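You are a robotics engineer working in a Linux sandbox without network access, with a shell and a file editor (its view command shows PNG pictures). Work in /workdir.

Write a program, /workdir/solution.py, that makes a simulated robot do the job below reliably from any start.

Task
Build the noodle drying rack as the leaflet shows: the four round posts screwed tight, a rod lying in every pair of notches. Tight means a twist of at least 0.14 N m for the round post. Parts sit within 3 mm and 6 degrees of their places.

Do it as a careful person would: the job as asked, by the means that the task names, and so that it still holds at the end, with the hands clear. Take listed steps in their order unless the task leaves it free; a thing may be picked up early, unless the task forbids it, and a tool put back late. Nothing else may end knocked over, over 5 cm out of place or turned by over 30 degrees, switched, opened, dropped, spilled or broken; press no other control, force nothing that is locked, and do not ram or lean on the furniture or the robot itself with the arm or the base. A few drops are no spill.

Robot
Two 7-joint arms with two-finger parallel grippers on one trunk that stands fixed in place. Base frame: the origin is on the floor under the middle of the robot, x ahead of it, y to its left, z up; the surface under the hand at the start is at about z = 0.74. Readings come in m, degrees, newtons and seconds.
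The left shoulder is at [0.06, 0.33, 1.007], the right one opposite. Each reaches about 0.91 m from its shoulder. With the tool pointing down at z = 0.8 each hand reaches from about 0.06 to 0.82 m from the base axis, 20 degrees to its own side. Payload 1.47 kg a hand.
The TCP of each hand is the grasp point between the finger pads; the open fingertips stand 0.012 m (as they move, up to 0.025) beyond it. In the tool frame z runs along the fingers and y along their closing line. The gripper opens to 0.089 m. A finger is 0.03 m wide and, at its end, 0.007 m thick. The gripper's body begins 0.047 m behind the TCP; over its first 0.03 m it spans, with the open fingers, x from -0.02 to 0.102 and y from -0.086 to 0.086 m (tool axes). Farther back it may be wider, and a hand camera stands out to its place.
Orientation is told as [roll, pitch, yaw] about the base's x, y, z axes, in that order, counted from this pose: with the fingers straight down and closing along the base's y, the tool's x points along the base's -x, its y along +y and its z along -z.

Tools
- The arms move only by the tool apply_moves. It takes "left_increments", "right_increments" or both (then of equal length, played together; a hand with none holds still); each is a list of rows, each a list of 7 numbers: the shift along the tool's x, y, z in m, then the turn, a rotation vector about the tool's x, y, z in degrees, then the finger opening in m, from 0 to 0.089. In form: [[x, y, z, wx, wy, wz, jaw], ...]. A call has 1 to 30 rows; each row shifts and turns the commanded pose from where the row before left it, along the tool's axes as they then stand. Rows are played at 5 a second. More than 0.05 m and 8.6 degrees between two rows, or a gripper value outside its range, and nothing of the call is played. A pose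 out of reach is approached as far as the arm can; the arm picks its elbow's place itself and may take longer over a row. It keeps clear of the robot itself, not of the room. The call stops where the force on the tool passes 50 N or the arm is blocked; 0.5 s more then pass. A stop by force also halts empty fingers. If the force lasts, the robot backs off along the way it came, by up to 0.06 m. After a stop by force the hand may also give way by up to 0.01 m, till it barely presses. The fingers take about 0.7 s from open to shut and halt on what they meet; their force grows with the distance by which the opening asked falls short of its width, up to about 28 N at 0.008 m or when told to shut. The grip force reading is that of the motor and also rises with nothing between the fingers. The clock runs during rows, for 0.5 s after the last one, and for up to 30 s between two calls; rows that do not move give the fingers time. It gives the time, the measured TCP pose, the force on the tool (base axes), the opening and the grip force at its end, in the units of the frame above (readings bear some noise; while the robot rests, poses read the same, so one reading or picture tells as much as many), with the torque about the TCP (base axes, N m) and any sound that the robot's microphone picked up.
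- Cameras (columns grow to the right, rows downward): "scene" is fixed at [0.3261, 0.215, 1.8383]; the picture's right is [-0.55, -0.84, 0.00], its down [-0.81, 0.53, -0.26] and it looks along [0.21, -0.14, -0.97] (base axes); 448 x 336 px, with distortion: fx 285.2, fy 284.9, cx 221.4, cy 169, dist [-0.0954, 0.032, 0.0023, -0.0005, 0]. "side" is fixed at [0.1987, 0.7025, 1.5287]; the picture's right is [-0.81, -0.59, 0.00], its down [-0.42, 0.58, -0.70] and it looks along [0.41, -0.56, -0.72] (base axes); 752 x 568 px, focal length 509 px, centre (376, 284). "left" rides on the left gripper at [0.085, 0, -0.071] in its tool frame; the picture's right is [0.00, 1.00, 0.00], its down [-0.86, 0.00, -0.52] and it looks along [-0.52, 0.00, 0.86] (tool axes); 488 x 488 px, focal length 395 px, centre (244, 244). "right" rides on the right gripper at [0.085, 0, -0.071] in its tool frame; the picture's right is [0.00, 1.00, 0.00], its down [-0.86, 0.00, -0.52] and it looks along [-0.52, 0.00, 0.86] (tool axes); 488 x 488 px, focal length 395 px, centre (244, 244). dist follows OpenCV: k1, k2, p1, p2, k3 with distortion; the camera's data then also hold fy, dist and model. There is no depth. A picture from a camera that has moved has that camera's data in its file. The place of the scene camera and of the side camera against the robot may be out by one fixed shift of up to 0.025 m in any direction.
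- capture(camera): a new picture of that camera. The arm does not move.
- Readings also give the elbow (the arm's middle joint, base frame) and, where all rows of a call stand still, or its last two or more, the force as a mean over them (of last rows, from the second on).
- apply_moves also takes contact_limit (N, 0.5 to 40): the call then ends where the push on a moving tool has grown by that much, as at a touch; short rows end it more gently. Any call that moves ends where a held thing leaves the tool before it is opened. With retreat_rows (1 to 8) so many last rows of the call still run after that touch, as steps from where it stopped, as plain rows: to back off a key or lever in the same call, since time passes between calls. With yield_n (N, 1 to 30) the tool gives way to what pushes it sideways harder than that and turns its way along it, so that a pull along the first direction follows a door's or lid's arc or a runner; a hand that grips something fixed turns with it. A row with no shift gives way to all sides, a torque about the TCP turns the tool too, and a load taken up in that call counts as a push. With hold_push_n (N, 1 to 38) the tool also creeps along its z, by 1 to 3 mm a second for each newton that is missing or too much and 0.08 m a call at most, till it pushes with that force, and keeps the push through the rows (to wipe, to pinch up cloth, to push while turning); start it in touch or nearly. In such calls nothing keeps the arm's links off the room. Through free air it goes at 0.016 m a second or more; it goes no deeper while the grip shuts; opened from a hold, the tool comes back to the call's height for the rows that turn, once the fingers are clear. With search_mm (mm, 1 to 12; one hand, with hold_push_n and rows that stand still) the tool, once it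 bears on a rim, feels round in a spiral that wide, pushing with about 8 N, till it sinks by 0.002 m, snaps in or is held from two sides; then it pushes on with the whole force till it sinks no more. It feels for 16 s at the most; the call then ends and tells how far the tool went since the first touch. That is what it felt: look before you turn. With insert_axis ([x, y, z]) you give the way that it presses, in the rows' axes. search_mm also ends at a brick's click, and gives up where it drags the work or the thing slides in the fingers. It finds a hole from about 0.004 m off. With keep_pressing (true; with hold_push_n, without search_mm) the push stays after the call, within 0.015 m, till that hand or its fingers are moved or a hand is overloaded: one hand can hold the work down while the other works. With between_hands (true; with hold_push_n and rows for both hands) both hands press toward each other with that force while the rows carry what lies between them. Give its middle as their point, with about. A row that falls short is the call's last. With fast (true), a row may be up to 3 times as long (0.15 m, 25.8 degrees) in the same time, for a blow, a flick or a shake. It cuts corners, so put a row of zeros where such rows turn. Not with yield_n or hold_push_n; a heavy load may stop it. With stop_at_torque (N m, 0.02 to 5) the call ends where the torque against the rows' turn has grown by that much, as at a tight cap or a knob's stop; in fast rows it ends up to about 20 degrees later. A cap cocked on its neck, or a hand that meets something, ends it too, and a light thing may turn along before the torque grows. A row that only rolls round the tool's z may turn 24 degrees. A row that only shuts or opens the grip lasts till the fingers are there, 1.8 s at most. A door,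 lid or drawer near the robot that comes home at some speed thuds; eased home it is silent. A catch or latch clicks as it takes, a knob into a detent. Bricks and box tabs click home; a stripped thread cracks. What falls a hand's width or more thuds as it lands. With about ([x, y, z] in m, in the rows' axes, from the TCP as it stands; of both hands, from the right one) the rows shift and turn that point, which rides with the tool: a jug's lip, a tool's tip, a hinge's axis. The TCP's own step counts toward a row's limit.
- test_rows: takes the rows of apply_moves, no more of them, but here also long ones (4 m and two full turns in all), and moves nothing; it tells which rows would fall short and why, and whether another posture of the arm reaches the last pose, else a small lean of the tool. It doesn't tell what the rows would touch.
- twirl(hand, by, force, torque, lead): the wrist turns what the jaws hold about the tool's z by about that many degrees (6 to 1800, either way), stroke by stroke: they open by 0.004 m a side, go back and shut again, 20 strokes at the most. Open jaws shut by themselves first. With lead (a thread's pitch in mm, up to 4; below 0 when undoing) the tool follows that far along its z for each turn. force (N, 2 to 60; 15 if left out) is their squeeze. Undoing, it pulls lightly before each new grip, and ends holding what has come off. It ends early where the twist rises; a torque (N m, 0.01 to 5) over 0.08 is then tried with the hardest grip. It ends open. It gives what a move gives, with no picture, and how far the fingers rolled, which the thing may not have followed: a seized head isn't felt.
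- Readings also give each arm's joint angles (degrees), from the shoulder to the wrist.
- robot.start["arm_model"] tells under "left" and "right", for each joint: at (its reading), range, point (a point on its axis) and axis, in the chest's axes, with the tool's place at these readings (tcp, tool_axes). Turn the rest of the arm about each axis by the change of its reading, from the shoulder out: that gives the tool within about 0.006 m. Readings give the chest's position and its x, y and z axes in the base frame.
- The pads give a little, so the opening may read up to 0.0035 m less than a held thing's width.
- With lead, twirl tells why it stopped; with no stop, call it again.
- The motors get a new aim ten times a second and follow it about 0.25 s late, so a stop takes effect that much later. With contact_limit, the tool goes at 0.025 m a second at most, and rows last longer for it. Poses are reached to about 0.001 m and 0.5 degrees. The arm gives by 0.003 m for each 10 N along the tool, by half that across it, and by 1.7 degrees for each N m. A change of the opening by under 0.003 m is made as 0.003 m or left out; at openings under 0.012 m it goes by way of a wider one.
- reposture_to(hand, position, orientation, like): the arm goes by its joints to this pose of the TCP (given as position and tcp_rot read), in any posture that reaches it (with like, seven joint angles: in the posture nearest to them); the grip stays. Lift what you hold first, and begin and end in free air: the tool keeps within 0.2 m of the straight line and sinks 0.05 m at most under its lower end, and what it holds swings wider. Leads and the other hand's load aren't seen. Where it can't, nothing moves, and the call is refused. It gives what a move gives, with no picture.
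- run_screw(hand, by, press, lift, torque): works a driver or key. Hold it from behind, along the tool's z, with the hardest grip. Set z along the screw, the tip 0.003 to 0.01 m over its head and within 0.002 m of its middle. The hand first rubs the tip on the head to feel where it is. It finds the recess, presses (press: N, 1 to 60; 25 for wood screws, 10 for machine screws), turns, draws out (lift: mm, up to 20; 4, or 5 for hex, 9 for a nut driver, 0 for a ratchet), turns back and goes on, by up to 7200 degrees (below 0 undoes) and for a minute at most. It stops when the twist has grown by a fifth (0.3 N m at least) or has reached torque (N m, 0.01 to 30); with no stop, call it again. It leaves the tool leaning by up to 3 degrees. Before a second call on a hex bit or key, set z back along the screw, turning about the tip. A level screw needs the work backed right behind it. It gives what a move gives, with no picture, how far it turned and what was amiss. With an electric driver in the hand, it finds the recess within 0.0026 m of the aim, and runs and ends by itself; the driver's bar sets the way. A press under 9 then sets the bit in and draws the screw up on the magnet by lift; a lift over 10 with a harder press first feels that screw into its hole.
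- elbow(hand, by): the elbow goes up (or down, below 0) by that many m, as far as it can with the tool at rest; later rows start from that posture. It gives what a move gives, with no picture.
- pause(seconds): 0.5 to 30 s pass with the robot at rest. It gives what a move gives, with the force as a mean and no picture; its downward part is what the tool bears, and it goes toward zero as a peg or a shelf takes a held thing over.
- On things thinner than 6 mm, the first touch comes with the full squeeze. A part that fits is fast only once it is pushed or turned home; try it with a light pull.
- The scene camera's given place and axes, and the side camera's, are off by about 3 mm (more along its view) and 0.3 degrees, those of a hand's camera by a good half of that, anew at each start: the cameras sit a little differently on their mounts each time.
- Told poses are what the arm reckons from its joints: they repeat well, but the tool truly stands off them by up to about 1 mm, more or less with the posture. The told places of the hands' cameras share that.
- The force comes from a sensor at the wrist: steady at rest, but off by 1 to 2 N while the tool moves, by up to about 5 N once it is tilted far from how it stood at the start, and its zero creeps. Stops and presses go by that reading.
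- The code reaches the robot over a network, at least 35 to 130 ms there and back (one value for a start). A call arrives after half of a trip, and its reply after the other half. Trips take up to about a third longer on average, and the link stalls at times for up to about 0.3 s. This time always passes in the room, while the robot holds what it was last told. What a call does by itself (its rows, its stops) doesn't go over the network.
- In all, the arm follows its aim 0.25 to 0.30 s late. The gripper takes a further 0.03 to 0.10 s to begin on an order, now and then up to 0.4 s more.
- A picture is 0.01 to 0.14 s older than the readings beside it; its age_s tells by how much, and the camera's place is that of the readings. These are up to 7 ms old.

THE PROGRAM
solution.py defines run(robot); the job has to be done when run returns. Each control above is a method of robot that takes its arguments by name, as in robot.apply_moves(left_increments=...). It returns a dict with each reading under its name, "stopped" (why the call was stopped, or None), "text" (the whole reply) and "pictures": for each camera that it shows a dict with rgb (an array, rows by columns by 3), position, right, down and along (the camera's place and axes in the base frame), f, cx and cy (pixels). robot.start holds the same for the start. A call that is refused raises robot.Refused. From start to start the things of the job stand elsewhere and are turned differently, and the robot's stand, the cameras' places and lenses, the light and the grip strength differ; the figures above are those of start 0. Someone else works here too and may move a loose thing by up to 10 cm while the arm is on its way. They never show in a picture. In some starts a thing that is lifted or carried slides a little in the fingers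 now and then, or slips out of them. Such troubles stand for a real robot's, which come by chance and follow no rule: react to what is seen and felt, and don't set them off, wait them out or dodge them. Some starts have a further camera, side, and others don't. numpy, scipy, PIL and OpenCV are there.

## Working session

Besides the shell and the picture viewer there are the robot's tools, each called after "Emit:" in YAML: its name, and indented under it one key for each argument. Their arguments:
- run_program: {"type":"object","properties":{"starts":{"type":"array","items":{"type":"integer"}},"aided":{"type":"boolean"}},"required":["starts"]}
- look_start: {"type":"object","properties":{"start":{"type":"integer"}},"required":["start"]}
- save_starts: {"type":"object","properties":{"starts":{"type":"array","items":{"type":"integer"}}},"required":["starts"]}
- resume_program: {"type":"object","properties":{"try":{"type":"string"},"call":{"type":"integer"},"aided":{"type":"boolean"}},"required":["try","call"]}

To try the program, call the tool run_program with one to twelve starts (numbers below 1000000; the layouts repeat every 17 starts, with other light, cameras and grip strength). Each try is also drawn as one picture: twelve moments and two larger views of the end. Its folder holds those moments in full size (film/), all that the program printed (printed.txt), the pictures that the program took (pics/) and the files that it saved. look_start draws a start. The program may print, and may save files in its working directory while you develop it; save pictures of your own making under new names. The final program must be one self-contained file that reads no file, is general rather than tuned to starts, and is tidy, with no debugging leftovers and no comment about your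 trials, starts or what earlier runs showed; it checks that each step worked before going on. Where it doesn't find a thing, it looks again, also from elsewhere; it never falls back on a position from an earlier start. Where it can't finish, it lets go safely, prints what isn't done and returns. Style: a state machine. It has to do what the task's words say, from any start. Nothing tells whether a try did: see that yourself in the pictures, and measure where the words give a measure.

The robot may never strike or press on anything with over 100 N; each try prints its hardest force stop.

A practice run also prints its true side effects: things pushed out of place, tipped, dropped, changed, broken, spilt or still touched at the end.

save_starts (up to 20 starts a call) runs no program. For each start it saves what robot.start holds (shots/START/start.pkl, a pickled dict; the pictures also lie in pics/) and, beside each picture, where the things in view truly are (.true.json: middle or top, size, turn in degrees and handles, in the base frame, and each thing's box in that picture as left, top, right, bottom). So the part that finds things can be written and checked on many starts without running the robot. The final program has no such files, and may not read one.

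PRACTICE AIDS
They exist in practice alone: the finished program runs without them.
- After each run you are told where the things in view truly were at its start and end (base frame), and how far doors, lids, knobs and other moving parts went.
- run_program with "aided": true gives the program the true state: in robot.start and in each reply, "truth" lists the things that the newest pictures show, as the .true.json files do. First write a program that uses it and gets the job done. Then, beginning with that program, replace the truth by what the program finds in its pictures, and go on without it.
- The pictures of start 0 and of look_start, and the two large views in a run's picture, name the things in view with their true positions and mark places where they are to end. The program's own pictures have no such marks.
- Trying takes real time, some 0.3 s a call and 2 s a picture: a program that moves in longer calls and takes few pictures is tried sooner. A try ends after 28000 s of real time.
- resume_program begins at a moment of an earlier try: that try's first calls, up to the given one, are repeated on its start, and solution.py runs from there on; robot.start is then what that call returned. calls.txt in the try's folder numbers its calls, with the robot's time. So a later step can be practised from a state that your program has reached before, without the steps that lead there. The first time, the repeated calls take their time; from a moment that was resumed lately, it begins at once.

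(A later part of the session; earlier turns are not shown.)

```bash
cd /workdir && cat src/a_head.py src/b_parts.py src/d_arm.py
```

```text
"""Builds the noodle drying rack with two arms and their hand cameras.

The job is a state machine (see Builder).  Parts are found and measured by fitting
edge models to the pictures; each one is picked, carried, set in place by feel and
then checked by eye.  Lengths are in metres, angles in degrees, poses are 4 x 4 matrices.
"""
import contextlib
import enum
import functools
import itertools
from collections import namedtuple

import cv2
import numpy as np
from scipy.spatial.transform import Rotation


# ---------------------------------------------------------------- geometry

X, Y, Z = np.eye(3)
FINGERS_DOWN = np.diag([-1.0, 1.0, -1.0])


def turn(axis, degrees=1.0):
    """Rotation matrix about `axis`, by its length times `degrees`."""
    return cv2.Rodrigues(np.radians(np.asarray(axis, float) * degrees))[0]


def pose(position=(0, 0, 0), rotation=None):
    result = np.eye(4)
    result[:3, 3] = position
    if rotation is not None:
        result[:3, :3] = rotation
    return result


def inverse(a):
    return pose(-a[:3, :3].T @ a[:3, 3], a[:3, :3].T)


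def shifted(a, by):
    result = a.copy()
    result[..., :3, 3] += by
    return result


def turned(a, centre, axis, degrees):
    """Pose `a` turned about a line through `centre`."""
    return pose(centre, turn(axis, degrees)) @ shifted(a, -np.asarray(centre))


def carried(a, points):
    """Points given in frame `a`, expressed in that frame's parent."""
    return np.asarray(points, float) @ a[:3, :3].T + a[:3, 3]


def rotation_vector(rotation):
    return Rotation.from_matrix(rotation).as_rotvec(degrees=True)


def length(v):
    return np.linalg.norm(v, axis=-1)


def unit(v):
    return v / np.maximum(length(v), 1e-12)[..., None]


def wrapped(angle, period=360.0):
    return (angle + period / 2) % period - period / 2


def heading(v):
    return np.degrees(np.arctan2(v[..., 1], v[..., 0]))


def toward(angle):
    return np.array([np.cos(np.radians(angle)), np.sin(np.radians(angle)), 0.0])


def angle_between(a, b):
    return np.degrees(np.arccos(np.clip(unit(a) @ unit(b), -1.0, 1.0)))


def hand_rotation(yaw, lean=(0.0, 0.0)):
    """Tool axes for fingers turned by `yaw` and leaning by the horizontal vector `lean`."""
    return turn([lean[1], -lean[0], 0.0]) @ turn(Z, yaw) @ FINGERS_DOWN


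def yaw_of(tool):
    """The yaw that `hand_rotation` takes, for one tool pose or a stack of them."""
    across, fingers = tool[..., :3, 0], tool[..., :3, 2]
    return heading(-across - (fingers - Z) * across[..., 2:] / (1.0001 - fingers[..., 2:]))


def lean_of(tool):
    """The lean that `hand_rotation` takes, for one tool pose or a stack of them."""
    return unit(tool[..., :2, 2]) * angle_between(tool[..., :3, 2], -Z)[..., None]


# ---------------------------------------------------------------- the parts

TABLE, TRAY, BASE_TOP = 0.740, 0.748, 0.766
BASE_HALF = np.array([0.150, 0.110])
HOLES = [(x, y) for x in (-0.125, 0.125) for y in (-0.085, 0.085)]
NOTCHES = (-0.051, -0.017, 0.017, 0.051)
POST, RAIL_BODY, ROD_RADIUS = 0.095, 0.016, 0.006
TENON, STUD, PIN = 0.014, 0.028, 0.024
POST_HALF = 0.01087     # as a post with its eased edges shows in a picture


class Shape:
    """A body made of convex solids, with points along its edges and a chain of balls for clearance."""

    def __init__(self, name):
        self.name = name
        self.solids, self.flanks = [], []
        self.edges, self.balls = np.zeros((0, 4, 3)), np.zeros((0, 4))

    def edge(self, a, b, face, other_face, spacing=0.004):
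        count = max(1, round(length(b - a) / spacing))
        samples = [[a + (b - a) * (k + 0.5) / count, unit(b - a), face, other_face] for k in range(count)]
        self.edges = np.concatenate([self.edges, samples])

    def prism(self, profile, half_width, middle=0.0, glued=False):
        """A convex (x, z) polygon drawn out along y; if glued, its first side lies on another solid."""
        corners = np.array([[x, middle, z] for x, z in profile])
        normals = unit(np.cross(np.roll(corners, -1, 0) - corners, Y))
        normals *= np.sign(np.sum(normals * (corners - corners.mean(0)), 1))[:, None]
        for k, (a, b) in enumerate(zip(corners, np.roll(corners, -1, 0))):
            self.edge(a - half_width * Y, a + half_width * Y, normals[k], normals[k - 1])
            for side in (-1, 1) if k or not glued else ():
                self.edge(a + side * half_width * Y, b + side * half_width * Y, normals[k], side * Y)
        offsets = np.append(np.sum(normals * corners, 1), [half_width + middle, half_width - middle])
        self.solids.append((np.vstack([normals, Y, -Y]), offsets))
        return self

    def box(self, x, y, z):
        profile = [(x[0], z[0]), (x[1], z[0]), (x[1], z[1]), (x[0], z[1])]
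        return self.prism(profile, abs(y[1] - y[0]) / 2, (y[0] + y[1]) / 2)

    def ring(self, centre, axis, radius, sides, slopes=(90.0, 90.0)):
        """A round edge between two faces whose normals rise toward `axis` by these angles."""
        across = turn(axis, 180.0 / sides) @ np.roll(axis, 1)
        for k in range(sides):
            out = turn(axis, 360.0 * (k + 0.5) / sides) @ across
            along = np.cross(axis, out) * radius * np.tan(np.pi / sides)
            middle = np.asarray(centre) + radius * out
            faces = [toward(slope)[0] * out + toward(slope)[1] * axis for slope in slopes]
            self.edge(middle - along, middle + along, *faces, spacing=0.003)
        return self

    def lathe(self, *profile):
        """A convex solid turned about z, from (radius, height) points in rising order."""
        profile = np.array(profile)
        slopes = [-90.0, *(heading(np.diff(profile, axis=0)) - 90.0), 90.0]
        normals, offsets = [-Z, Z], [-profile[0, 1], profile[-1, 1]]
        for (radius, height), below, above in zip(profile, slopes, slopes[1:]):
            self.ring(height * Z, Z, radius, 16 if radius > 0.005 else 6, (below, above))
        for low, high, slope in zip(profile, profile[1:], slopes[1:]):
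            out, up, _ = toward(slope)
            normals += [out * toward(angle) + up * Z for angle in range(0, 360, 30)]
            offsets += [0.965 * low[0] * out + low[1] * up] * 12
            count = max(1, round(length(high - low) / 0.004))
            self.flanks += [(*(low + (high - low) * (k + 0.5) / count), out, up) for k in range(count)]
        self.solids.append((np.array(normals), np.array(offsets)))
        return self

    def chain(self, radius, low, high, x=0.0, y=0.0):
        heights = np.linspace(low, high, 1 + int(np.ceil((high - low) / 0.008)))
        self.balls = np.vstack([self.balls, [[x, y, z, radius] for z in heights]])
        return self

    def outline(self, eye):
        """Points and directions of the edges that face an eye at `eye`."""
        sight = unit(eye - self.edges[:, 0])
        facing = np.einsum("nk,nfk->nf", sight, self.edges[:, 2:]).max(1) > 0.03
        points, directions = [self.edges[facing, 0]], [self.edges[facing, 1]]
        radius, height, out, up = np.reshape(self.flanks, (-1, 4, 1)).transpose(1, 0, 2)
        cosine = (radius * out + (height - eye[2]) * up) / (out * length(eye[:2]) + 1e-9)
        grazed = np.abs(cosine[:, 0]) < 1.0
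        for side in (-1, 1):
            ahead = toward(heading(eye))
            rim = cosine * ahead + side * np.sqrt(np.maximum(1 - cosine ** 2, 0.0)) * np.cross(Z, ahead)
            points.append((radius * rim + height * Z)[grazed])
            directions.append((out * Z - up * rim)[grazed])
        return np.concatenate(points), np.concatenate(directions)

    def hides(self, eye, points, margin):
        """Which points lie behind the body, grown by `margin`, as seen from `eye`."""
        hidden = np.zeros(len(points), bool)
        for normals, offsets in self.solids:
            rate = (points - eye) @ normals.T
            crossing = (offsets + margin - normals @ eye) / np.where(rate == 0, 1e-12, rate)
            enters = np.where(rate < 0, crossing, 0.0).max(1)
            leaves = np.where(rate >= 0, crossing, 1.0).min(1)
            hidden |= enters < np.minimum(leaves, 1.0)
        return hidden


def base_shape():
    """Origin in the middle of the top face, x along the long side."""
    shape = Shape("base").box((-BASE_HALF[0], BASE_HALF[0]), (-BASE_HALF[1], BASE_HALF[1]), (TABLE - BASE_TOP, 0.0))
    for x, y in HOLES:
        shape.ring((x, y, 0.0), Z, 0.00735, 4)
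    for x, y in itertools.product((-0.1, 0.0, 0.1), (-0.06, 0.0, 0.06)):
        shape.chain(0.013, -0.013, -0.013, x, y)
    return shape


def square_post_shape():
    """Origin in the middle of the shoulder, z toward the stud."""
    shape = Shape("square post").box((-POST_HALF, POST_HALF), (-POST_HALF, POST_HALF), (0.0, POST))
    shape.box((-0.007, 0.007), (-0.007, 0.007), (-TENON, 0.0)).lathe((0.003, POST), (0.003, POST + STUD - 0.001))
    return shape.chain(0.007, -0.007, 0.0).chain(0.012, 0.011, POST - 0.011).chain(0.003, POST, POST + STUD - 0.003)


def round_post_shape():
    """Origin in the middle of the threaded end, z toward the pin."""
    shape = Shape("round post").lathe((POST_HALF, 0.001), (POST_HALF, POST - 0.001))
    shape.lathe((0.003, POST), (0.003, POST + PIN - 0.001))
    return shape.chain(0.011, 0.010, POST - 0.010).chain(0.003, POST, POST + PIN - 0.003)


def rail_shape():
    """Origin in the middle of the underside, x toward the teeth, z along the rail."""
    shape = Shape("rail").box((0.0, RAIL_BODY), (-0.011, 0.011), (-0.102, 0.102))
    tooth = [(0.016, 0.007), (0.016, 0.012), (0.025, 0.012), (0.025, 0.009), (0.023, 0.007)]
    for notch, side in itertools.product(NOTCHES, (-1, 1)):
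        shape.prism([(x, notch + side * z) for x, z in tooth], 0.011, glued=True)
    for z in (-0.085, 0.085):
        shape.ring((RAIL_BODY, 0, z), X, 0.0041, 10).ring((0, 0, z), -X, 0.0041, 10)
    for y in (-0.003, 0.003):
        shape.chain(0.008, -0.094, 0.094, 0.008, y).chain(0.008, -0.056, 0.056, 0.017, y)
    return shape


def rod_shape():
    """Origin in the middle, z along the rod."""
    head = [(ROD_RADIUS, 0.1418), (0.0085, 0.144), (0.0085, 0.1515), (0.005, 0.155)]
    shape = Shape("rod").lathe((ROD_RADIUS, -0.1418), (ROD_RADIUS, 0.1418)).chain(ROD_RADIUS, -0.140, 0.140)
    shape.lathe(*head).lathe(*[(radius, -height) for radius, height in reversed(head)])
    return shape.chain(0.0085, -0.148, -0.148).chain(0.0085, 0.148, 0.148)


BASE, SQUARE_POST, ROUND_POST, RAIL, ROD = (
    base_shape(), square_post_shape(), round_post_shape(), rail_shape(), rod_shape())


class Part:
    """A thing of some shape and where it is believed to be."""

    def __init__(self, shape, where):
        self.shape, self.pose = shape, where

    @property
    def middle(self):
        return carried(self.pose, self.shape.balls[:, :3].mean(0))

    def balls(self):
        return np.column_stack([carried(self.pose, self.shape.balls[:, :3]), self.shape.balls[:, 3]])


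def finger_tip(opening):
    """How far the fingertips stand beyond the tool point."""
    return np.interp(opening, (0.03, 0.05, 0.07, 0.089), (0.025, 0.023, 0.019, 0.012))


@functools.lru_cache(maxsize=64)
def hand_boxes(opening):
    """The hand as boxes (x, y and z ranges) in the tool frame: fingers first, then links, palm, camera, wrist."""
    inner, tip = opening / 2, finger_tip(opening)
    knuckle = np.interp(opening, (0.0, 0.089), (0.054, 0.086))
    finger = [((-0.015, 0.015), (inner, inner + 0.007), (tip - 0.010, tip)),
              ((-0.015, 0.015), (inner, inner + 0.012), (tip - 0.040, tip - 0.010)),
              ((-0.015, 0.015), (inner + 0.002, inner + 0.020), (-0.047, tip - 0.040)),
              ((-0.010, 0.010), (inner + 0.012, (inner + 0.020 + knuckle) / 2), (-0.060, tip - 0.050)),
              ((-0.008, 0.008), (inner + 0.012, knuckle), (-0.080, tip - 0.060))]
    boxes = [(x, sorted(side * np.array(y)), z) for x, y, z in finger for side in (-1, 1)]
    return np.array(boxes + [((-0.028, 0.028), (-0.053, 0.053), (-0.080, -0.046)),
                             ((-0.056, 0.040), (-0.053, 0.053), (-0.180, -0.077)),
                             ((0.040, 0.104), (-0.018, 0.018), (-0.120, -0.056)),
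                             ((-0.065, 0.065), (-0.065, 0.065), (-0.300, -0.180))])


@functools.lru_cache(maxsize=64)
def hand_corners(opening):
    return np.array([corner for box in hand_boxes(opening) for corner in itertools.product(*box)])


def hand_gap(boxes, tool, balls):
    """The smallest gap between some of the hand's boxes and any of the balls."""
    balls = balls[length(balls[:, :3] - carried(tool, (0, 0, -0.1))) < 0.25]
    local = carried(inverse(tool), balls[:, :3])[:, None]
    gaps = length(np.maximum(np.maximum(boxes[..., 0] - local, local - boxes[..., 1]), 0.0)) - balls[:, 3:]
    return gaps.min(initial=1.0)


def fingers(tool, opening):
    """The fingers as a part, for what they hide from the camera."""
    shape = Shape("fingers")
    for box in hand_boxes(opening)[:10]:
        shape.solids.append((np.vstack([np.eye(3), -np.eye(3)]), np.concatenate([box[:, 1], -box[:, 0]])))
    return Part(shape, tool)


# ---------------------------------------------------------------- the arms

SHOULDERS = {"left": np.array([0.06, 0.33, 1.007]), "right": np.array([0.06, -0.33, 1.007])}
CAMERA = np.array([0.085, 0.0, -0.071])
JAW_OPEN = 0.089
MAX_ROWS = 30
TOUCH = 4.0             # newtons
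MAX_STRETCH = 0.638
MAX_WRIST_TURN = 125.0
RELAXED = [-25.0, -38.0, 0.0, 130.0, 0.0, 75.0, 0.0]      # joint angles with the elbow up, at the parking place


class Halted(Exception):
    """A move that should have gone through free air did not get there."""


class OutOfReach(Halted):
    """The arm's joints did not let it get there."""


class Arm:
    """One arm with its camera: moves along straight lines and keeps its latest readings."""

    def __init__(self, robot, name):
        self.robot, self.name = robot, name
        self.reading = robot.start
        self.jaw = min(self.read("width"), JAW_OPEN)
        self.side = 1 if name == "left" else -1
        self.shoulder = SHOULDERS[name]
        self.mount, self.balance = np.eye(4), np.ones(3)
        self.load = None        # the part in the fingers, with its pose in the tool frame
        self.aim = self.pose    # the commanded pose, from which the rows count

    def read(self, key):
        return self.reading[f"{self.name}_{key}"]

    @property
    def pose(self):
        attitude = Rotation.from_euler("xyz", self.read("tcp_rot"), degrees=True).as_matrix()
        return pose(self.read("position"), attitude @ FINGERS_DOWN)

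    def bearing(self, point):
        return heading(np.asarray(point) - self.shoulder)

    def stretch(self, tool):
        """Distance from the shoulder to the wrist when the tool stands at `tool`."""
        along = tool[..., :3, 2]
        reach = tool[..., :3, 3] - 0.247 * along - self.shoulder
        ahead = np.sum(reach * along, -1)
        return np.hypot(ahead, length(reach - ahead[..., None] * along) - 0.076)

    def wrist_turn(self, tool):
        """Roughly how far the last joint is from the middle of its range."""
        return wrapped(yaw_of(tool) - self.bearing(tool[..., :3, 3] - 0.247 * tool[..., :3, 2]) - 180.0)

    @property
    def wound(self):
        """Whether the shoulder's joints have drifted far toward their ends."""
        joints = self.read("joint angles")
        return max(abs(joints[0] + self.side * self.bearing(carried(self.pose, -0.247 * Z))), abs(joints[2])) > 55.0

    def unwind(self):
        with contextlib.suppress(self.robot.Refused):
            self.reading = self.robot.reposture_to(hand=self.name, position=self.read("position"),
                                                   orientation=self.read("tcp_rot"), like=RELAXED)
            self.aim = self.pose

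    def effort(self, tool):
        """How awkward a tool pose is; infinite where the arm cannot take it."""
        stretch, wrist, lean = self.stretch(tool), np.abs(self.wrist_turn(tool)), length(lean_of(tool))
        cost = (np.maximum(stretch - 0.59, 0.0) / 0.03) ** 2 + (wrist / 90.0) ** 2 + (lean / 22.0) ** 2 + lean / 40.0
        return np.where((stretch < MAX_STRETCH) & (wrist < MAX_WRIST_TURN) & (lean < 62.0), cost, np.inf)

    def within_reach(self, tool):
        """The pose, drawn toward the shoulder as far as it takes to reach it."""
        for _ in range(60):
            if self.stretch(tool) < MAX_STRETCH:
                break
            tool = shifted(tool, -0.004 * toward(self.bearing(tool[:3, 3])))
        return tool

    def overhead(self, camera):
        """The tool pose that puts the camera at this point, looking nearly straight down."""
        outward = self.bearing(camera) / 2
        rotation = hand_rotation(180.0 + outward, 28.0 * toward(outward))
        return self.within_reach(pose(camera - rotation @ CAMERA, rotation))

    def path(self, goals, step, sweep):
        """Poses from here through `goals`; the hand turns the way its last joint allows."""
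        poses, start = [], self.aim
        wound = self.side * self.read("joint angles")[6]
        wound += wrapped(self.wrist_turn(start) - wound)
        for goal in goals:
            yaw, lean, shift = yaw_of(start), lean_of(start), goal[:3, 3] - start[:3, 3]
            spin, swing = wrapped(yaw_of(goal) - yaw), lean_of(goal) - lean
            if abs(spin) > 10.0 or length(shift) > 0.1:
                spin += 360.0 * round((self.wrist_turn(goal) - wound - spin) / 360.0)
            count = int(np.ceil(max(length(shift) / step, (abs(spin) + length(swing)) / sweep, 1.0)))
            poses += [pose(start[:3, 3] + share * shift, hand_rotation(yaw + share * spin, lean + share * swing))
                      for share in np.arange(1, count + 1) / count]
            start, wound = goal, wound + spin + wrapped(self.wrist_turn(goal) - wound - spin)
        return poses

    def rows(self, poses):
        """Increments through `poses`, rounded as the robot rounds them, and the pose that they lead to."""
        rows, aim = [], self.aim
        for goal in poses:
            change = inverse(aim) @ goal
            shift, spin = np.round(change[:3, 3], 4), np.round(rotation_vector(change[:3, :3]), 1)
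            rows.append([*shift.tolist(), *spin.tolist(), round(float(self.jaw), 4)])
            aim = aim @ pose(shift, turn(spin))
        return rows, aim

    def can_follow(self, goals):
        rows, _ = self.rows(self.path(goals, 0.5, 60.0))
        reply = self.robot.test_rows(**{f"{self.name}_increments": rows[:MAX_ROWS]})
        return f"{self.name} hand would fall short" not in reply

    def play(self, poses, **options):
        """Goes through `poses`, a row each; returns why it was stopped, or None."""
        for batch in np.array_split(poses, int(np.ceil(len(poses) / MAX_ROWS))):
            rows, aim = self.rows(batch)
            self.reading = self.robot.apply_moves(**{f"{self.name}_increments": rows}, **options)
            error = inverse(aim) @ self.pose
            on_course = length(error[:3, 3]) < 0.003
            cut_short = self.reading["stopped"] or f"{self.name} hand out of reach" in self.reading["text"]
            if cut_short or "hold_push_n" in options or not (on_course or options):
                trust = 1.0
            else:       # the readings scatter about the commanded pose, so they only slowly correct it
                trust = on_course * min(0.25 + 2.0 * length((aim - self.aim)[:3, 3]), 0.8)
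            self.aim = aim @ pose(trust * error[:3, 3], turn(rotation_vector(error[:3, :3]), trust))
            if self.reading["stopped"]:
                return self.reading["stopped"]
            if cut_short and (self.distance_to(poses[-1]) > 0.004 or length(rotation_vector(error[:3, :3])) > 3.0):
                raise OutOfReach("the arm fell short")
        return None

    def distance_to(self, tool):
        return length((tool - self.pose)[:3, 3])

    def follow(self, poses):
        """Goes through `poses` in free air."""
        stopped = self.play(poses)
        if not stopped and 0.004 < self.distance_to(poses[-1]) < 0.03:
            stopped = self.play(self.path(poses[-1:], 0.015, 5.0))
        if stopped or self.distance_to(poses[-1]) > 0.008:
            raise Halted(stopped or "the arm lags behind")

    def move(self, *goals, step=0.02):
        self.follow(self.path(goals, step, 7.5))

    def rise(self, by):
        with contextlib.suppress(OutOfReach):
            self.follow([self.within_reach(tool) for tool in self.path([shifted(self.aim, by * Z)], 0.012, 7.5)])

    def feel_through(self, *goals, force=TOUCH, step=0.004):
        """Goes slowly through `goals` or up to the first touch; tells whether it was stopped."""
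        return bool(self.play(self.path(goals, step, 2.0), contact_limit=force))

    def set_jaw(self, opening):
        self.jaw = opening
        self.play([self.aim])

    def snapshot(self):
        """A picture, and the things at the hand that stand in its way."""
        in_hand = [fingers(self.pose, self.read("width"))]
        if self.load:
            in_hand.append(Part(self.load.shape, self.pose @ self.load.pose))
        return self.robot.capture(camera=self.name)["pictures"][self.name], in_hand

    def view(self, snapshot=None):
        return View(*(snapshot or self.snapshot()), self.name, self.mount, self.balance)
```

```bash
cd /workdir && cat src/e_scene.py src/f_plan.py
```

```text
# ---------------------------------------------------------------- what is where

STOCK = {RAIL: 4, ROD: 8, ROUND_POST: 4, SQUARE_POST: 4}
GOOD_FIT, FAIR_FIT = 0.45, 0.35
THREAD, PITCH = 0.0042, 0.001       # a round post slides onto its stud up to THREAD above its seat
TOLERANCE = {SQUARE_POST: 0.0027, ROUND_POST: 0.0027, RAIL: 0.0022, ROD: 0.002}
MAX_CORRECTIONS = 4


class Slot:
    """A place on the rack; `entry` is how far above it a part first meets what holds it."""

    def __init__(self, step, shape, place, entry, supports=()):
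        self.step, self.shape, self.place, self.entry, self.supports = step, shape, place, entry, supports
        self.part, self.tight = None, False
        self.correction = None      # the shift that the part needs although it sits on its supports
        self.attempts, self.corrections = 0, 0

    def fill(self, part):
        self.part, self.tight, self.correction = part, False, None

    @property
    def done(self):
        return self.part is not None and self.correction is None and (self.tight or self.shape is not ROUND_POST)

    def __str__(self):
        return f"step {self.step}, {self.shape.name} at {np.round(self.place[:3, 3], 3).tolist()} on the base"


def rack_slots():
    """The places of all parts, by the steps of the leaflet (step 1 is the base itself)."""
    slots, holders = [], [[]] * 4
    for step, shape, level in ((2, SQUARE_POST, 0.0), (5, ROUND_POST, POST + RAIL_BODY)):
        into, onto = (TENON, STUD) if shape is SQUARE_POST else (STUD - RAIL_BODY, PIN)
        posts = [Slot(step, shape, pose((x, y, level)), into, below) for (x, y), below in zip(HOLES, holders)]
        rails = [Slot(step + 1, RAIL, pose((pair[0].place[0, 3], 0.0, level + POST), turn(Z, 90) @ LYING), onto, pair)
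                 for pair in (posts[:2], posts[2:])]
        rods = [Slot(step + 2, ROD, pose((0.0, y, level + POST + RAIL_BODY + ROD_RADIUS), LYING), 0.009, rails)
                for y in NOTCHES]
        slots, holders = slots + posts + rails + rods, [[post] for post in posts]
    return slots


class Ground:
    """Heights of the table, the trays and other things, taken from their colours."""

    def __init__(self, views, base, parts):
        parts = [part for part in parts if lowest(part) > (TABLE + TRAY) / 2]
        colour = Survey(views, parts).colours((TABLE + TRAY) / 2)
        wooden = np.logical_or(*material(colour)).astype(np.uint8)
        edge = int(np.median(np.argmax(cv2.erode(wooden, np.ones((9, 1))), 0))) - 4
        self.edge = Survey.grid[max(edge, 0), 0, 0]
        on_base = outside_base(base.pose, np.dstack([Survey.grid, wooden])) < 0.006
        other = ((wooden == 0) & ~on_base & (Survey.grid[..., 0] > self.edge + 0.004)).astype(np.uint8)
        other = cv2.morphologyEx(other, cv2.MORPH_CLOSE, np.ones((3, 3)))
        count, labels = cv2.connectedComponents(cv2.morphologyEx(other, cv2.MORPH_OPEN, np.ones((21, 21))))
        laden = {labels[self.cells(part.middle)] for part in parts}
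        self.heights = np.full(labels.shape, TABLE, np.float32)
        for label in range(1, count):
            patch = (labels == label).astype(np.uint8)
            corners = cv2.minAreaRect(cv2.findNonZero(patch))
            if label in laden:
                cv2.fillConvexPoly(self.heights, np.rint(cv2.boxPoints(corners)).astype(np.int32), TRAY)
            else:
                patch = cv2.morphologyEx(cv2.dilate(patch, np.ones((31, 31))) * other, cv2.MORPH_CLOSE, np.ones((13, 13)))
                depth = cv2.distanceTransform(patch, cv2.DIST_L2, 3) * CELL
                patch = (patch > 0) & (self.heights == TABLE)
                self.heights[patch] = TABLE + np.minimum(0.02 + 1.5 * depth[patch], 0.2)
        self.room = cv2.distanceTransform((self.heights < TABLE + 0.001).astype(np.uint8), cv2.DIST_L2, 3) * CELL

    @staticmethod
    def cells(points):
        index = np.rint((np.asarray(points)[..., :2] - Survey.grid[0, 0]) / CELL).astype(int)
        return tuple(np.moveaxis(np.clip(index, 0, np.array(Survey.grid.shape[:2]) - 1), -1, 0))


def outside_base(base, points):
    """How far points lie outside the outline of the base at pose `base`."""
    return np.max(np.abs(carried(inverse(base), points)[..., :2]) - BASE_HALF, -1)


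class Scene:
    """The base, the parts on it and the loose ones, kept up to date from pictures."""

    def __init__(self):
        self.base, self.ground = None, None
        self.slots, self.loose = rack_slots(), []
        self.holders = np.zeros((0, 4))      # cups, pegs and cradles on the trays, as balls
        self.mirages = []                    # matches that a closer look did not bear out

    def rack(self):
        return [self.base] + [slot.part for slot in self.slots if slot.part]

    def others(self, *parts):
        return [part for part in self.rack() + self.loose if part not in parts]

    def missing(self, shape):
        return STOCK[shape] - sum(part.shape is shape for part in self.others())

    def height(self, points):
        on_base = outside_base(self.base.pose, points) < 0.003
        return np.maximum(self.ground.heights[Ground.cells(points)], BASE_TOP * on_base)

    def forget(self, part):
        self.loose = [other for other in self.loose if other is not part]
        for slot in self.slots:
            if slot.part is part:
                slot.fill(None)

    def obstacles(self, *but):
        return np.vstack([self.holders] + [part.balls() for part in self.others(self.base, *but)])

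    def open_space(self, *but):
        """For every cell of the ground, how far around it is level and bare."""
        heights = self.height(np.dstack([Survey.grid, self.ground.heights])).astype(np.float32)
        bare = (cv2.morphologyEx(heights, cv2.MORPH_GRADIENT, np.ones((3, 3))) < 0.002) & (heights < BASE_TOP + 0.001)
        bare &= Survey.grid[..., 0] > self.ground.edge
        bare[Ground.cells(self.obstacles(*but))] = False
        return cv2.distanceTransform(bare.astype(np.uint8), cv2.DIST_L2, 3) * CELL

    def headroom(self, tool, opening):
        """How far the hand stays above the ground."""
        corners = carried(tool, hand_corners(opening))
        return np.min(corners[:, 2] - self.height(corners))

    def clearance(self, tool, opening, obstacles, load=None):
        """The smallest gap between the hand, with what it holds, and everything else; the ground may come closer."""
        gap = min(hand_gap(hand_boxes(opening), tool, obstacles), self.headroom(tool, opening) + 0.003)
        return min(gap, self.part_clearance(Part(load.shape, tool @ load.pose), obstacles)) if load else gap

    def part_clearance(self, part, obstacles, sagging=False):
        """The smallest gap around a held part; if `sagging`, also when it slides down and tips in the fingers."""
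        balls = part.balls()[::2]
        sag = sagging * (0.014 + 0.5 * length(balls[:, :2] - part.middle[:2]))
        offsets = balls[:, None, :3] - obstacles[:, :3]
        offsets[..., 2] -= np.clip(offsets[..., 2], 0.0, sag[:, None])
        gaps = length(offsets) - balls[:, 3:] - obstacles[:, 3]
        return min(gaps.min(initial=1.0), np.min(balls[:, 2] - balls[:, 3] - sag - self.height(balls[:, :3])))

    def target(self, slot):
        """Where the slot's part belongs, going by the parts that carry it."""
        place = self.base.pose @ slot.place
        supports = [support.part for support in slot.supports if support.part]
        if not supports:
            return place
        if slot.shape is ROD:
            points = [min(carried(rail.pose, [(RAIL_BODY, 0, notch) for notch in NOTCHES]),
                          key=lambda point: length(point - place[:3, 3])) for rail in supports]
        else:
            points = [carried(post.pose, (0, 0, POST + 0.02)) for post in supports]
        shift = (np.mean(points, 0) - place[:3, 3]) * (1, 1, 0)
        if slot.shape is ROD:
            shift -= place[:3, 2] * (shift @ place[:3, 2])
        if len(points) == 2:
            place = turned(place, place[:3, 3], Z, wrapped(heading(points[1] - points[0]) - heading(place[:3, 2]), 180))
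        return shifted(place, shift)

    def misplacement(self, slot, part):
        """How far the part is from the slot's place; infinite unless it sits on the slot's supports."""
        place = self.base.pose @ slot.place
        offset = part.middle - Part(slot.shape, place).middle
        if slot.shape is ROUND_POST:
            offset[2] -= np.clip(offset[2], 0.0, THREAD)
        tilt = abs(wrapped(angle_between(part.pose[:3, 2], place[:3, 2]), 180))
        tilt = max(tilt, angle_between(part.pose[:3, 0], Z)) if slot.shape is RAIL else tilt
        return length(offset[:2]) if length(offset[:2]) < 0.011 and abs(offset[2]) < 0.004 and tilt < 5.0 else np.inf

    def way_home(self, slot):
        """The level shift that brings the slot's part to its target."""
        return (Part(slot.shape, self.target(slot)).middle - slot.part.middle) * (1, 1, 0)

    def measure(self, part, views, shift, spin):
        """Where a resting part is in a close look, if it is near where it was thought to be; else None."""
        spread, others = [shift, shift, 0.0007, 0.4, 0.4, spin], self.others(part)
        found = fit([part], views, others, pose(part.middle), spread)
        result = Part(part.shape, found.motion @ part.pose)
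        if found.score < FAIR_FIT or not has_its_colour(result, views, others):
            return None
        for step in (-0.034, -0.017, 0.017, 0.034) if part.shape is RAIL else ():      # its teeth repeat
            rival = Part(RAIL, result.pose @ pose(step * Z))
            if fit([rival], views, others, pose(rival.middle), spread).score > found.score:
                return None
        return result.pose

    def locate(self, part, views, shift, tilt, least=GOOD_FIT):
        """Fits a part's pose, searching on where the match is a poor one; returns the score, or 0 if not found."""
        roll = 0.0 if part.shape in (ROUND_POST, ROD) else tilt
        vaguest = [0.002, 0.002, 0.0005, 0, 0, 12.0] if part.shape is SQUARE_POST else [0.0005, 0.0005, 0.008, 0, 0, 0]
        best, views = Fit(np.eye(4), 0.0, 0, None), from_one_camera(part, views)
        for stage, spread in enumerate(([shift] * 3 + [tilt, tilt, roll], vaguest,
                                        [1.5 * shift] * 3 + [3 * tilt, 3 * tilt, 6 * roll], [0.001] * 3 + [1.0, 1.0, roll])):
            if stage == 0 or stage == 1 and part.shape is ROD or 0.2 < best.score < 0.66:
                trial = Part(part.shape, best.motion @ part.pose)
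                found = fit([trial], views, self.others(part), pose(trial.middle, trial.pose[:3, :3]), spread)
                if found.score > best.score and found.seen > 30:
                    best = found._replace(motion=found.motion @ best.motion)
        moved = Part(part.shape, best.motion @ part.pose)
        if best.score < least or lowest(moved) < TABLE - 0.004 or not has_its_colour(moved, views, self.others(part)):
            return 0.0
        part.pose = moved.pose
        return best.score

    def sight_rack(self, views, focus, shift=0.002, spin=0.7, within=np.inf):
        """The motion from where the rack is believed to stand to where these views show it; None if they do not."""
        found = fit(self.rack(), views, self.loose, pose(focus), [shift, shift, 0.0005, 0.0, 0.0, spin], within)
        return found.motion if found.score > FAIR_FIT else None

    def refit_rack(self, views, shift=0.002, spin=0.7):
        """Measures anew where the base stands, with everything on it; tells whether it was seen."""
        motion = self.sight_rack(views, self.base.middle, shift, spin)
        if motion is not None:
            self.move_rack(shifted(motion, (BASE_TOP - (motion @ self.base.pose)[2, 3]) * Z))
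        return motion is not None

    def move_rack(self, motion):
        riders = [part for part in self.loose if outside_base(self.base.pose, part.middle) < 0.0]
        for part in self.rack() + riders:
            part.pose = motion @ part.pose

    def find_base(self, views):
        """Looks for the base all over the table; what stands on it goes along."""
        best = Fit(None, FAIR_FIT, 0, None)
        for guess in Survey(views).candidates(BASE, RESTS[BASE][0], TABLE, 6):
            found = fit([guess], views, [], guess.pose, [0.004, 0.004, 0.0, 0.0, 0.0, 1.5])
            if found.score > best.score:
                best = found._replace(motion=found.motion @ guess.pose)
        if best.motion is None:
            return False
        self.base = self.base or Part(BASE, best.motion)
        flip = pose(rotation=turn(Z, 180 * (best.motion[:3, 0] @ self.base.pose[:3, 0] < 0)))
        self.move_rack(best.motion @ flip @ inverse(self.base.pose))
        return True

    def find_loose(self, views, shape, floors, rests, tries):
        """Adds the best matches for the missing parts of one shape."""
        survey, scored = Survey(views, self.others(self.base)), []
        for floor, rest in itertools.product(floors, rests):
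            for guess in survey.candidates(shape, rest, floor, tries * (1 + self.missing(shape))):
                if all(overlap(guess, other) < 0.008 for other in self.others()):
                    score = self.locate(guess, views, 0.003, 1.5)
                    doubted = any(length(guess.middle - mirage.middle) < 0.008 for mirage in self.mirages)
                    if score > GOOD_FIT + 0.15 * doubted:
                        scored.append((score, guess))
        for _, part in sorted(scored, key=lambda entry: -entry[0]):
            if self.missing(shape) > 0 and all(overlap(part, other) < 0.005 for other in self.others()):
                self.loose.append(part)

    def take_stock(self, views):
        """Keeps the loose parts that are still in place and looks for the others, in likely places first."""
        self.loose = [part for part in self.loose if self.locate(part, views, 0.002, 1.0, FAIR_FIT + 0.04)]
        for slot in self.slots:         # a part may have dropped right into its place
            supported = all(support.part for support in slot.supports)
            if not slot.part and supported and self.missing(slot.shape) > 0 and not self.occupants(slot):
                part = Part(slot.shape, self.target(slot))
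                if self.locate(part, views, 0.0015, 0.7, GOOD_FIT + 0.05) and np.isfinite(self.misplacement(slot, part)):
                    slot.fill(part)
        on_rack = sorted({BASE_TOP + slot.place[2, 3] + 0.022 for slot in self.slots if slot.part and slot.shape is RAIL})
        stages = (([TRAY - 0.001], lambda shape: RESTS[shape][:1], 3),
                  ([TRAY - 0.004, BASE_TOP] + on_rack, RESTS.get, 3),
                  ([TRAY - 0.003, BASE_TOP], leaning_rests, 1))
        for (floors, rests, tries), shape in itertools.product(stages, STOCK):
            if self.missing(shape) > 0:
                self.find_loose(views, shape, floors, rests(shape), tries)
< truncated lines 265-298 >
...Y + 0.004, radius]])
            elif part.shape is ROD and part.pose[2, 3] > TRAY + 0.011:
                cradles = carried(part.pose, [(0, 0, -0.11), (0, 0, 0.11)]) - 0.008 * Z
                self.holders = np.vstack([self.holders, np.column_stack([cradles, (0.011, 0.011)])])



# ---------------------------------------------------------------- planning

PAD = 0.011             # how far the fingertips reach past the line along which they hold a part
LIFT = 0.035            # the straight way up that frees a part from what holds it
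SHALLOW_PAD = -0.0035   # the same for a rail that is to be tipped over an edge
TIPPING = 55.0
STROKE_STEP = 8
TILTS = (0, 8, -8, 15, -15, 22, -22, 30, -30, 38, -38, 46, -46)

# How a part is held: its width, the opening to approach with, points to hold it by (best first),
# the steps in which the fingers can go round it, and the turns that leave it looking the same.
Handling = namedtuple("Handling", "width opening holds roll_step symmetries")
Plan = namedtuple("Plan", "arm part grip opening goal cost")


def symmetries(roll_step, flips):
    return np.array([pose(rotation=turn(X, flip) @ turn(Z, roll)) for flip in flips for roll in range(0, 360, roll_step)])


POST_HOLDS = [(0, 0, POST - 0.016), (0, 0, POST - 0.028), (0, 0, POST - 0.042)]
HANDLING = {
    SQUARE_POST: Handling(0.022, 0.037, POST_HOLDS, 90, symmetries(90, [0])),
    ROUND_POST: Handling(0.022, 0.037, POST_HOLDS, 15, symmetries(15, [0])),
    RAIL: Handling(0.022, 0.035, [(0.0125, 0, z) for z in (0, 0.034, -0.034)], 90, symmetries(360, [0, 180])),
    ROD: Handling(0.012, 0.021, [(0, 0, z) for z in (0, 0.025, -0.025, 0.05, -0.05, 0.075, -0.075)], 15,
                  symmetries(15, [0, 180]))}


def grasps(scene, part, pad=PAD):
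    """Tool poses that hold the part with the fingertips clear of the ground, and a cost for each."""
    handling = HANDLING[part.shape]
    first_roll = heading(part.pose[2, :2]) + 90.0 if handling.roll_step < 90 else 0.0
    tools, costs = [], []
    for roll in range(0, 360, handling.roll_step):
        closing = part.pose[:3, :3] @ toward(first_roll + roll)
        if abs(closing[2]) > (0.3 if handling.roll_step < 90 else 0.72):
            continue
        for tilt, (rank, hold) in itertools.product(TILTS, enumerate(handling.holds)):
            along = turn(closing, tilt) @ unit(closing * closing[2] - Z)
            tool = pose(carried(part.pose, hold) - (finger_tip(0.0) - pad) * along,
                        np.column_stack([np.cross(closing, along), closing, along]))
            back = max(0.002 - scene.headroom(tool, handling.opening), 0.0) / max(-along[2], 0.1)
            slant = abs(along @ part.pose[:3, 2])
            if (pad - back) * np.sqrt(max(1 - slant ** 2, 0.0)) + 0.015 * slant > min(pad - 0.001, 0.004) and back < 0.015:
                tools.append(shifted(tool, -back * along))
                costs.append(0.3 * rank + 30.0 * back)
    return np.reshape(tools, (-1, 4, 4)), np.array(costs)


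def strain(arm, tools):
    return np.maximum(arm.effort(tools), arm.effort(shifted(tools, LIFT * Z)))


def access(scene, tool, opening, obstacles):
    """The clearance of a hand that comes straight down to `tool`."""
    return min(scene.clearance(shifted(tool, height * Z), opening, obstacles) for height in (0.0, 0.02, 0.05))


def released(tool, shape):
    """The pose that lets go of a part without the lower finger sinking."""
    handling = HANDLING[shape]
    return shifted(tool, abs(tool[2, 1]) * (handling.opening - handling.width) / 2 * Z)


def plans(scene, arms, parts, goals, pad=PAD):
    """Ways to bring one of `parts` to one of the poses `goals`, roomy and easy ones first."""
    tables, totals = [], []
    for part in parts:
        tools, costs = grasps(scene, part, pad)
        apart = max(outside_base(scene.base.pose, part.balls()[:, :3]).min(), 0.0)      # the rack soon shuts in near parts
        for order, arm in enumerate(arms):
            cost = costs + strain(arm, tools) + 0.3 * order + 1.5 * apart + 25.0 * min(apart, 0.12)
            picks = tools[np.isfinite(cost)]
            places = goals @ (inverse(part.pose) @ picks)[:, None]
            total = cost[np.isfinite(cost), None] + strain(arm, places)
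            tables += [(arm, part, picks, places, *index) for index in np.argwhere(np.isfinite(total))]
            totals += total[np.isfinite(total)].tolist()
    obstacles = {part: scene.obstacles(part) for part in parts}

    @functools.lru_cache(maxsize=None)
    def room_to_pick(part, tool):
        tool, opening = np.frombuffer(tool).reshape(4, 4), HANDLING[part.shape].opening
        return min(access(scene, tool, opening, obstacles[part]), hand_gap(hand_boxes(opening)[10:], tool, part.balls()))

    order, tight = np.argsort(totals), []
    for index in order:
        arm, part, picks, places, pick, place = tables[index]
        opening = HANDLING[part.shape].opening
        room = room_to_pick(part, picks[pick].tobytes())
        if room > 0.0005:
            room = min(room, access(scene, released(places[pick, place], part.shape), opening, obstacles[part]))
            plan = Plan(arm, part, inverse(picks[pick]) @ part.pose, opening, goals[place], totals[index])
            if room > 0.003:
                yield plan
            elif room > 0.0005:
                tight.append(plan)
            if tight and totals[index] > tight[0].cost + 2.0:
                yield tight.pop(0)
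    yield from tight


def resting_places(scene, part, rotation, near):
    """Poses of the part, with these axes or turned about the vertical, on bare level ground; nearest first."""
    space, places = scene.open_space(part), []
    spots = Survey.grid[::12, ::12].reshape(-1, 2)
    for angle in range(0, 360, 30):
        axes = turn(Z, angle) @ rotation
        footprint = spots[:, None] + (part.shape.balls[:, :3] @ axes.T)[:, :2]
        room = np.minimum(space[Ground.cells(footprint)].min(1), 0.05)
        for spot, margin in zip(spots[room > 0.022], room[room > 0.022]):
            height = scene.height(np.append(spot, 0.0)) - np.min(part.shape.edges[:, 0] @ axes[2])
            places.append((length(spot - near[:2]) - 8.0 * margin, pose([*spot, height], axes)))
    return [place for _, place in sorted(places, key=lambda entry: entry[0])]


def rail_roll(rail):
    return angle_between(rail[:3, 0], Z)


def detours(scene, arms, part, goals=None):
    """Ways to lay a part on a bare spot, from where it can go to one of `goals`; a rail on its side is tipped up."""
    variants = HANDLING[part.shape].symmetries[::max(1, 90 // HANDLING[part.shape].roll_step // 2)]
    if part.shape is RAIL and rail_roll(part.pose) > 60.0:
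        roll = 90.0 * round(rail_roll(part.pose) / 90.0) - TIPPING
        places = resting_places(scene, part, LYING @ turn(Z, roll), part.middle)[:400:2]
        if places:
            yield from plans(scene, arms, [part], (np.array(places)[:, None] @ variants).reshape(-1, 4, 4), SHALLOW_PAD)
        return
    for place in resting_places(scene, part, LYING, (part.middle + scene.base.middle) / 2)[:420:7]:
        start, part.pose = part.pose, place
        useful = goals is None or next(plans(scene, arms, [part], goals), None)
        part.pose = start
        if useful:
            yield from itertools.islice(plans(scene, arms, [part], place @ variants), 2)


def come_to_rest(shape, where):
    """Where a part ends up that is let go at this pose: a rail that leans on an edge falls over."""
    if shape is not RAIL:
        return where
    corners = carried(where, RAIL.edges[:, 0])
    fall = rail_roll(where) - 90.0 * np.floor((rail_roll(where) + 10.0) / 90.0)
    return turned(where, corners[corners[:, 2].argmin()], unit(np.cross(where[:3, 0], Z)), fall)


def sag_room(scene, arm, tools, obstacles):
    """The gap that the held part keeps at these tool poses even if it slides and tips."""
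    return min(scene.part_clearance(Part(arm.load.shape, tool @ arm.load.pose), obstacles, sagging=True) for tool in tools)


def route(scene, arm, goal, step):
    """Poses from here to `goal`, by the lowest way over the things in between."""
    start, obstacles = arm.aim, scene.obstacles()
    opening = round(arm.read("width"), 3)
    wanted = min(0.015, *(scene.clearance(end, opening, obstacles, arm.load) - 0.002 for end in (start, goal)))
    heights = np.arange(max(start[2, 3], goal[2, 3]), max(start[2, 3], goal[2, 3], 1.19) + 0.01, 0.025)
    best, least_lack = None, np.inf
    for height in heights if arm.load else (0.0, *heights):
        corners = [shifted(end, (height - end[2, 3]) * Z) for end in (start, goal) if height > end[2, 3] + 0.002]
        poses = arm.path([corner for corner in corners for _ in range(2)] + [goal], step, 7.5)
        poses = [arm.within_reach(tool) for tool in poses[:-1]] + [goal]
        lack = max(wanted - min(scene.clearance(tool, opening, obstacles, arm.load) for tool in poses), 0.0)
        if arm.load:
            level = [tool for tool in poses if tool[2, 3] > height - 0.003]
            lack += 0.1 * max(0.003 - sag_room(scene, arm, level, obstacles), 0.0)
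        if lack < least_lack - 0.0005 or lack == 0.0:
            best, least_lack = poses, lack
        if lack == 0.0:
            break
    return best


def lookout(scene, arm, slot, place, other_side):
    """The lowest safe tool pose beside the way down to `place` from which the camera sees past the held part."""
    ahead = unit(place[:3, 0] * (1, 1, 0)) * {ROD: 0.06, RAIL: 0.03}.get(slot.shape, 0.0)
    spots = sorted((shifted(place, ahead + 0.04 * side * unit(place[:3, 1] * (1, 1, 0))) for side in (-1, 1)),
                   key=arm.stretch, reverse=other_side)
    obstacles, opening = scene.obstacles(), round(arm.read("width"), 3)
    best, best_room = None, -np.inf
    for height, spot in itertools.product(slot.entry + np.arange(0.035, 0.22, 0.01), spots):
        tools = [arm.within_reach(shifted(tool, height * Z)) for tool in (spot, place)]
        room = min(sag_room(scene, arm, tools, obstacles), *(scene.clearance(tool, opening, obstacles) for tool in tools))
        if room > best_room:
            best, best_room = tools[0], room
        if room > 0.004:
            break
    return best


def strokes(scene, arm, post):
    """The tool poses of the longest easy stroke that screws the standing round post down."""
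    hold, obstacles = carried(post.pose, POST_HOLDS[0]), scene.obstacles(post)
    opening, outward = HANDLING[ROUND_POST].opening, arm.bearing(hold)
    best, best_merit = [], -np.inf
    for lean in TILTS[:1] + TILTS[1::2]:
        rotation = hand_rotation(180.0 + outward, lean * toward(outward))
        middle = pose(hold - (finger_tip(0.0) - PAD) * rotation[:, 2], rotation)

        def usable(tool):
            return np.isfinite(arm.effort(shifted(tool, 0.015 * Z))) and scene.clearance(tool, opening, obstacles) > 0.003

        halves = [list(itertools.takewhile(usable, (turned(middle, hold, Z, way * angle) for angle in range(first, 101, STROKE_STEP))))
                  for way, first in ((1, 0), (-1, STROKE_STEP))]
        stroke = halves[0][::-1] + halves[1] if halves[0] else []
        if len(stroke) > 3 and len(stroke) - 0.45 * lean > best_merit:
            best, best_merit = stroke, len(stroke) - 0.45 * lean
    return best


PUSH_OPENING = 0.07
Push = namedtuple("Push", "arm tools base")


def awkwardness(scene, arms, bases):
    """For each pose of the base, how hard its top places are for the arms that have the parts at hand."""
    total = np.zeros(len(bases))
    for slot in scene.slots[10:]:
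        stock = [part.middle for part in scene.loose if part.shape is slot.shape] or [scene.base.middle]
        arm = min(arms, key=lambda arm: length(arm.shoulder - np.mean(stock, 0)))
        tools, costs = grasps(scene, Part(slot.shape, scene.base.pose @ slot.place))
        tools = bases[:, None] @ (inverse(scene.base.pose) @ tools[costs < 0.2])
        total += np.minimum(strain(arm, tools).min(1), 25.0)
    return total


def base_room(scene, base):
    """The margin that the base at this pose keeps from the table's edge, the trays and loose parts."""
    rim = carried(base, BASE.edges[:, 0])
    parts = np.vstack([part.balls() for part in scene.loose] + [[0, 0, 0, 0]])
    return min(rim[:, 0].min() - scene.ground.edge + 0.015, scene.ground.room[Ground.cells(rim)].min() - 0.012,
               np.min(outside_base(base, parts[:, :3]) - parts[:, 3]) - 0.025)


def pushes(scene, arms):
    """Ways to slide the base, with two fingertips on one side, to where the rack is easier to build."""
    base, slides = scene.base.pose, []
    room = min(base_room(scene, base) - 0.001, 0.0)
    for side, slant, distance, spin in itertools.product(range(4), (-18, -9, 0, 9, 18), np.arange(0.02, 0.13, 0.01),
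                                                         (-14, -7, 0, 7, 14)):
        depth, width = np.roll(BASE_HALF, side)
        inward, along = base[:3, :3] @ toward(90 * side), base[:3, :3] @ toward(90 * side + 90)
        # where on that side a push gives this motion, for a plate that rubs evenly all over
        offset = -(0.1 ** 2 * np.radians(spin) / distance + depth * toward(slant)[1]) / toward(slant)[0]
        steps = [turned(shifted(base, share * distance * turn(Z, slant + share * spin / 2) @ inward),
                        base[:3, 3] + share * distance * turn(Z, slant + share * spin / 2) @ inward, Z, share * spin)
                 for share in np.linspace(0.0, 1.0, 5)]
        if abs(offset) < width - 0.055 and all(base_room(scene, step) > room for step in steps[:0:-1]):
            slides.append((base[:3, 3] - depth * inward + offset * along, inward, steps, 10 * distance + 0.03 * abs(spin)))
    costs = awkwardness(scene, arms, np.array([slide[2][-1] for slide in slides] + [base]))
    costs[:-1] += [slide[3] + 5.0 for slide in slides]
    obstacles = scene.obstacles()
    for index in itertools.takewhile(lambda index: index < len(slides), np.argsort(costs)):
        contact, inward, steps, _ = slides[index]
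        for lean, arm, flip in itertools.product((0, 10, 18, 25, 32, 38), arms, (0, 180)):
            rotation = hand_rotation(heading(inward) + flip, -lean * inward)
            low = max(scene.height(contact - 0.03 * inward), TABLE) + 0.006
            corner = contact - (BASE_TOP - low) * (np.tan(np.radians(lean)) * inward + Z)
            tool = pose(corner - finger_tip(PUSH_OPENING) * rotation[:, 2] - 0.015 * (turn(np.cross(Z, inward), lean) @ inward),
                        rotation)
            tools = [shifted(tool, -0.014 * inward)] + [step @ inverse(base) @ tool for step in steps]
            if np.isfinite(strain(arm, np.array(tools))).all() and access(scene, tools[0], PUSH_OPENING, obstacles) > 0.004 \
                    and all(hand_gap(hand_boxes(PUSH_OPENING), tool, obstacles) > 0.004 for tool in tools):
                yield Push(arm, tools, steps[-1])
                break
```

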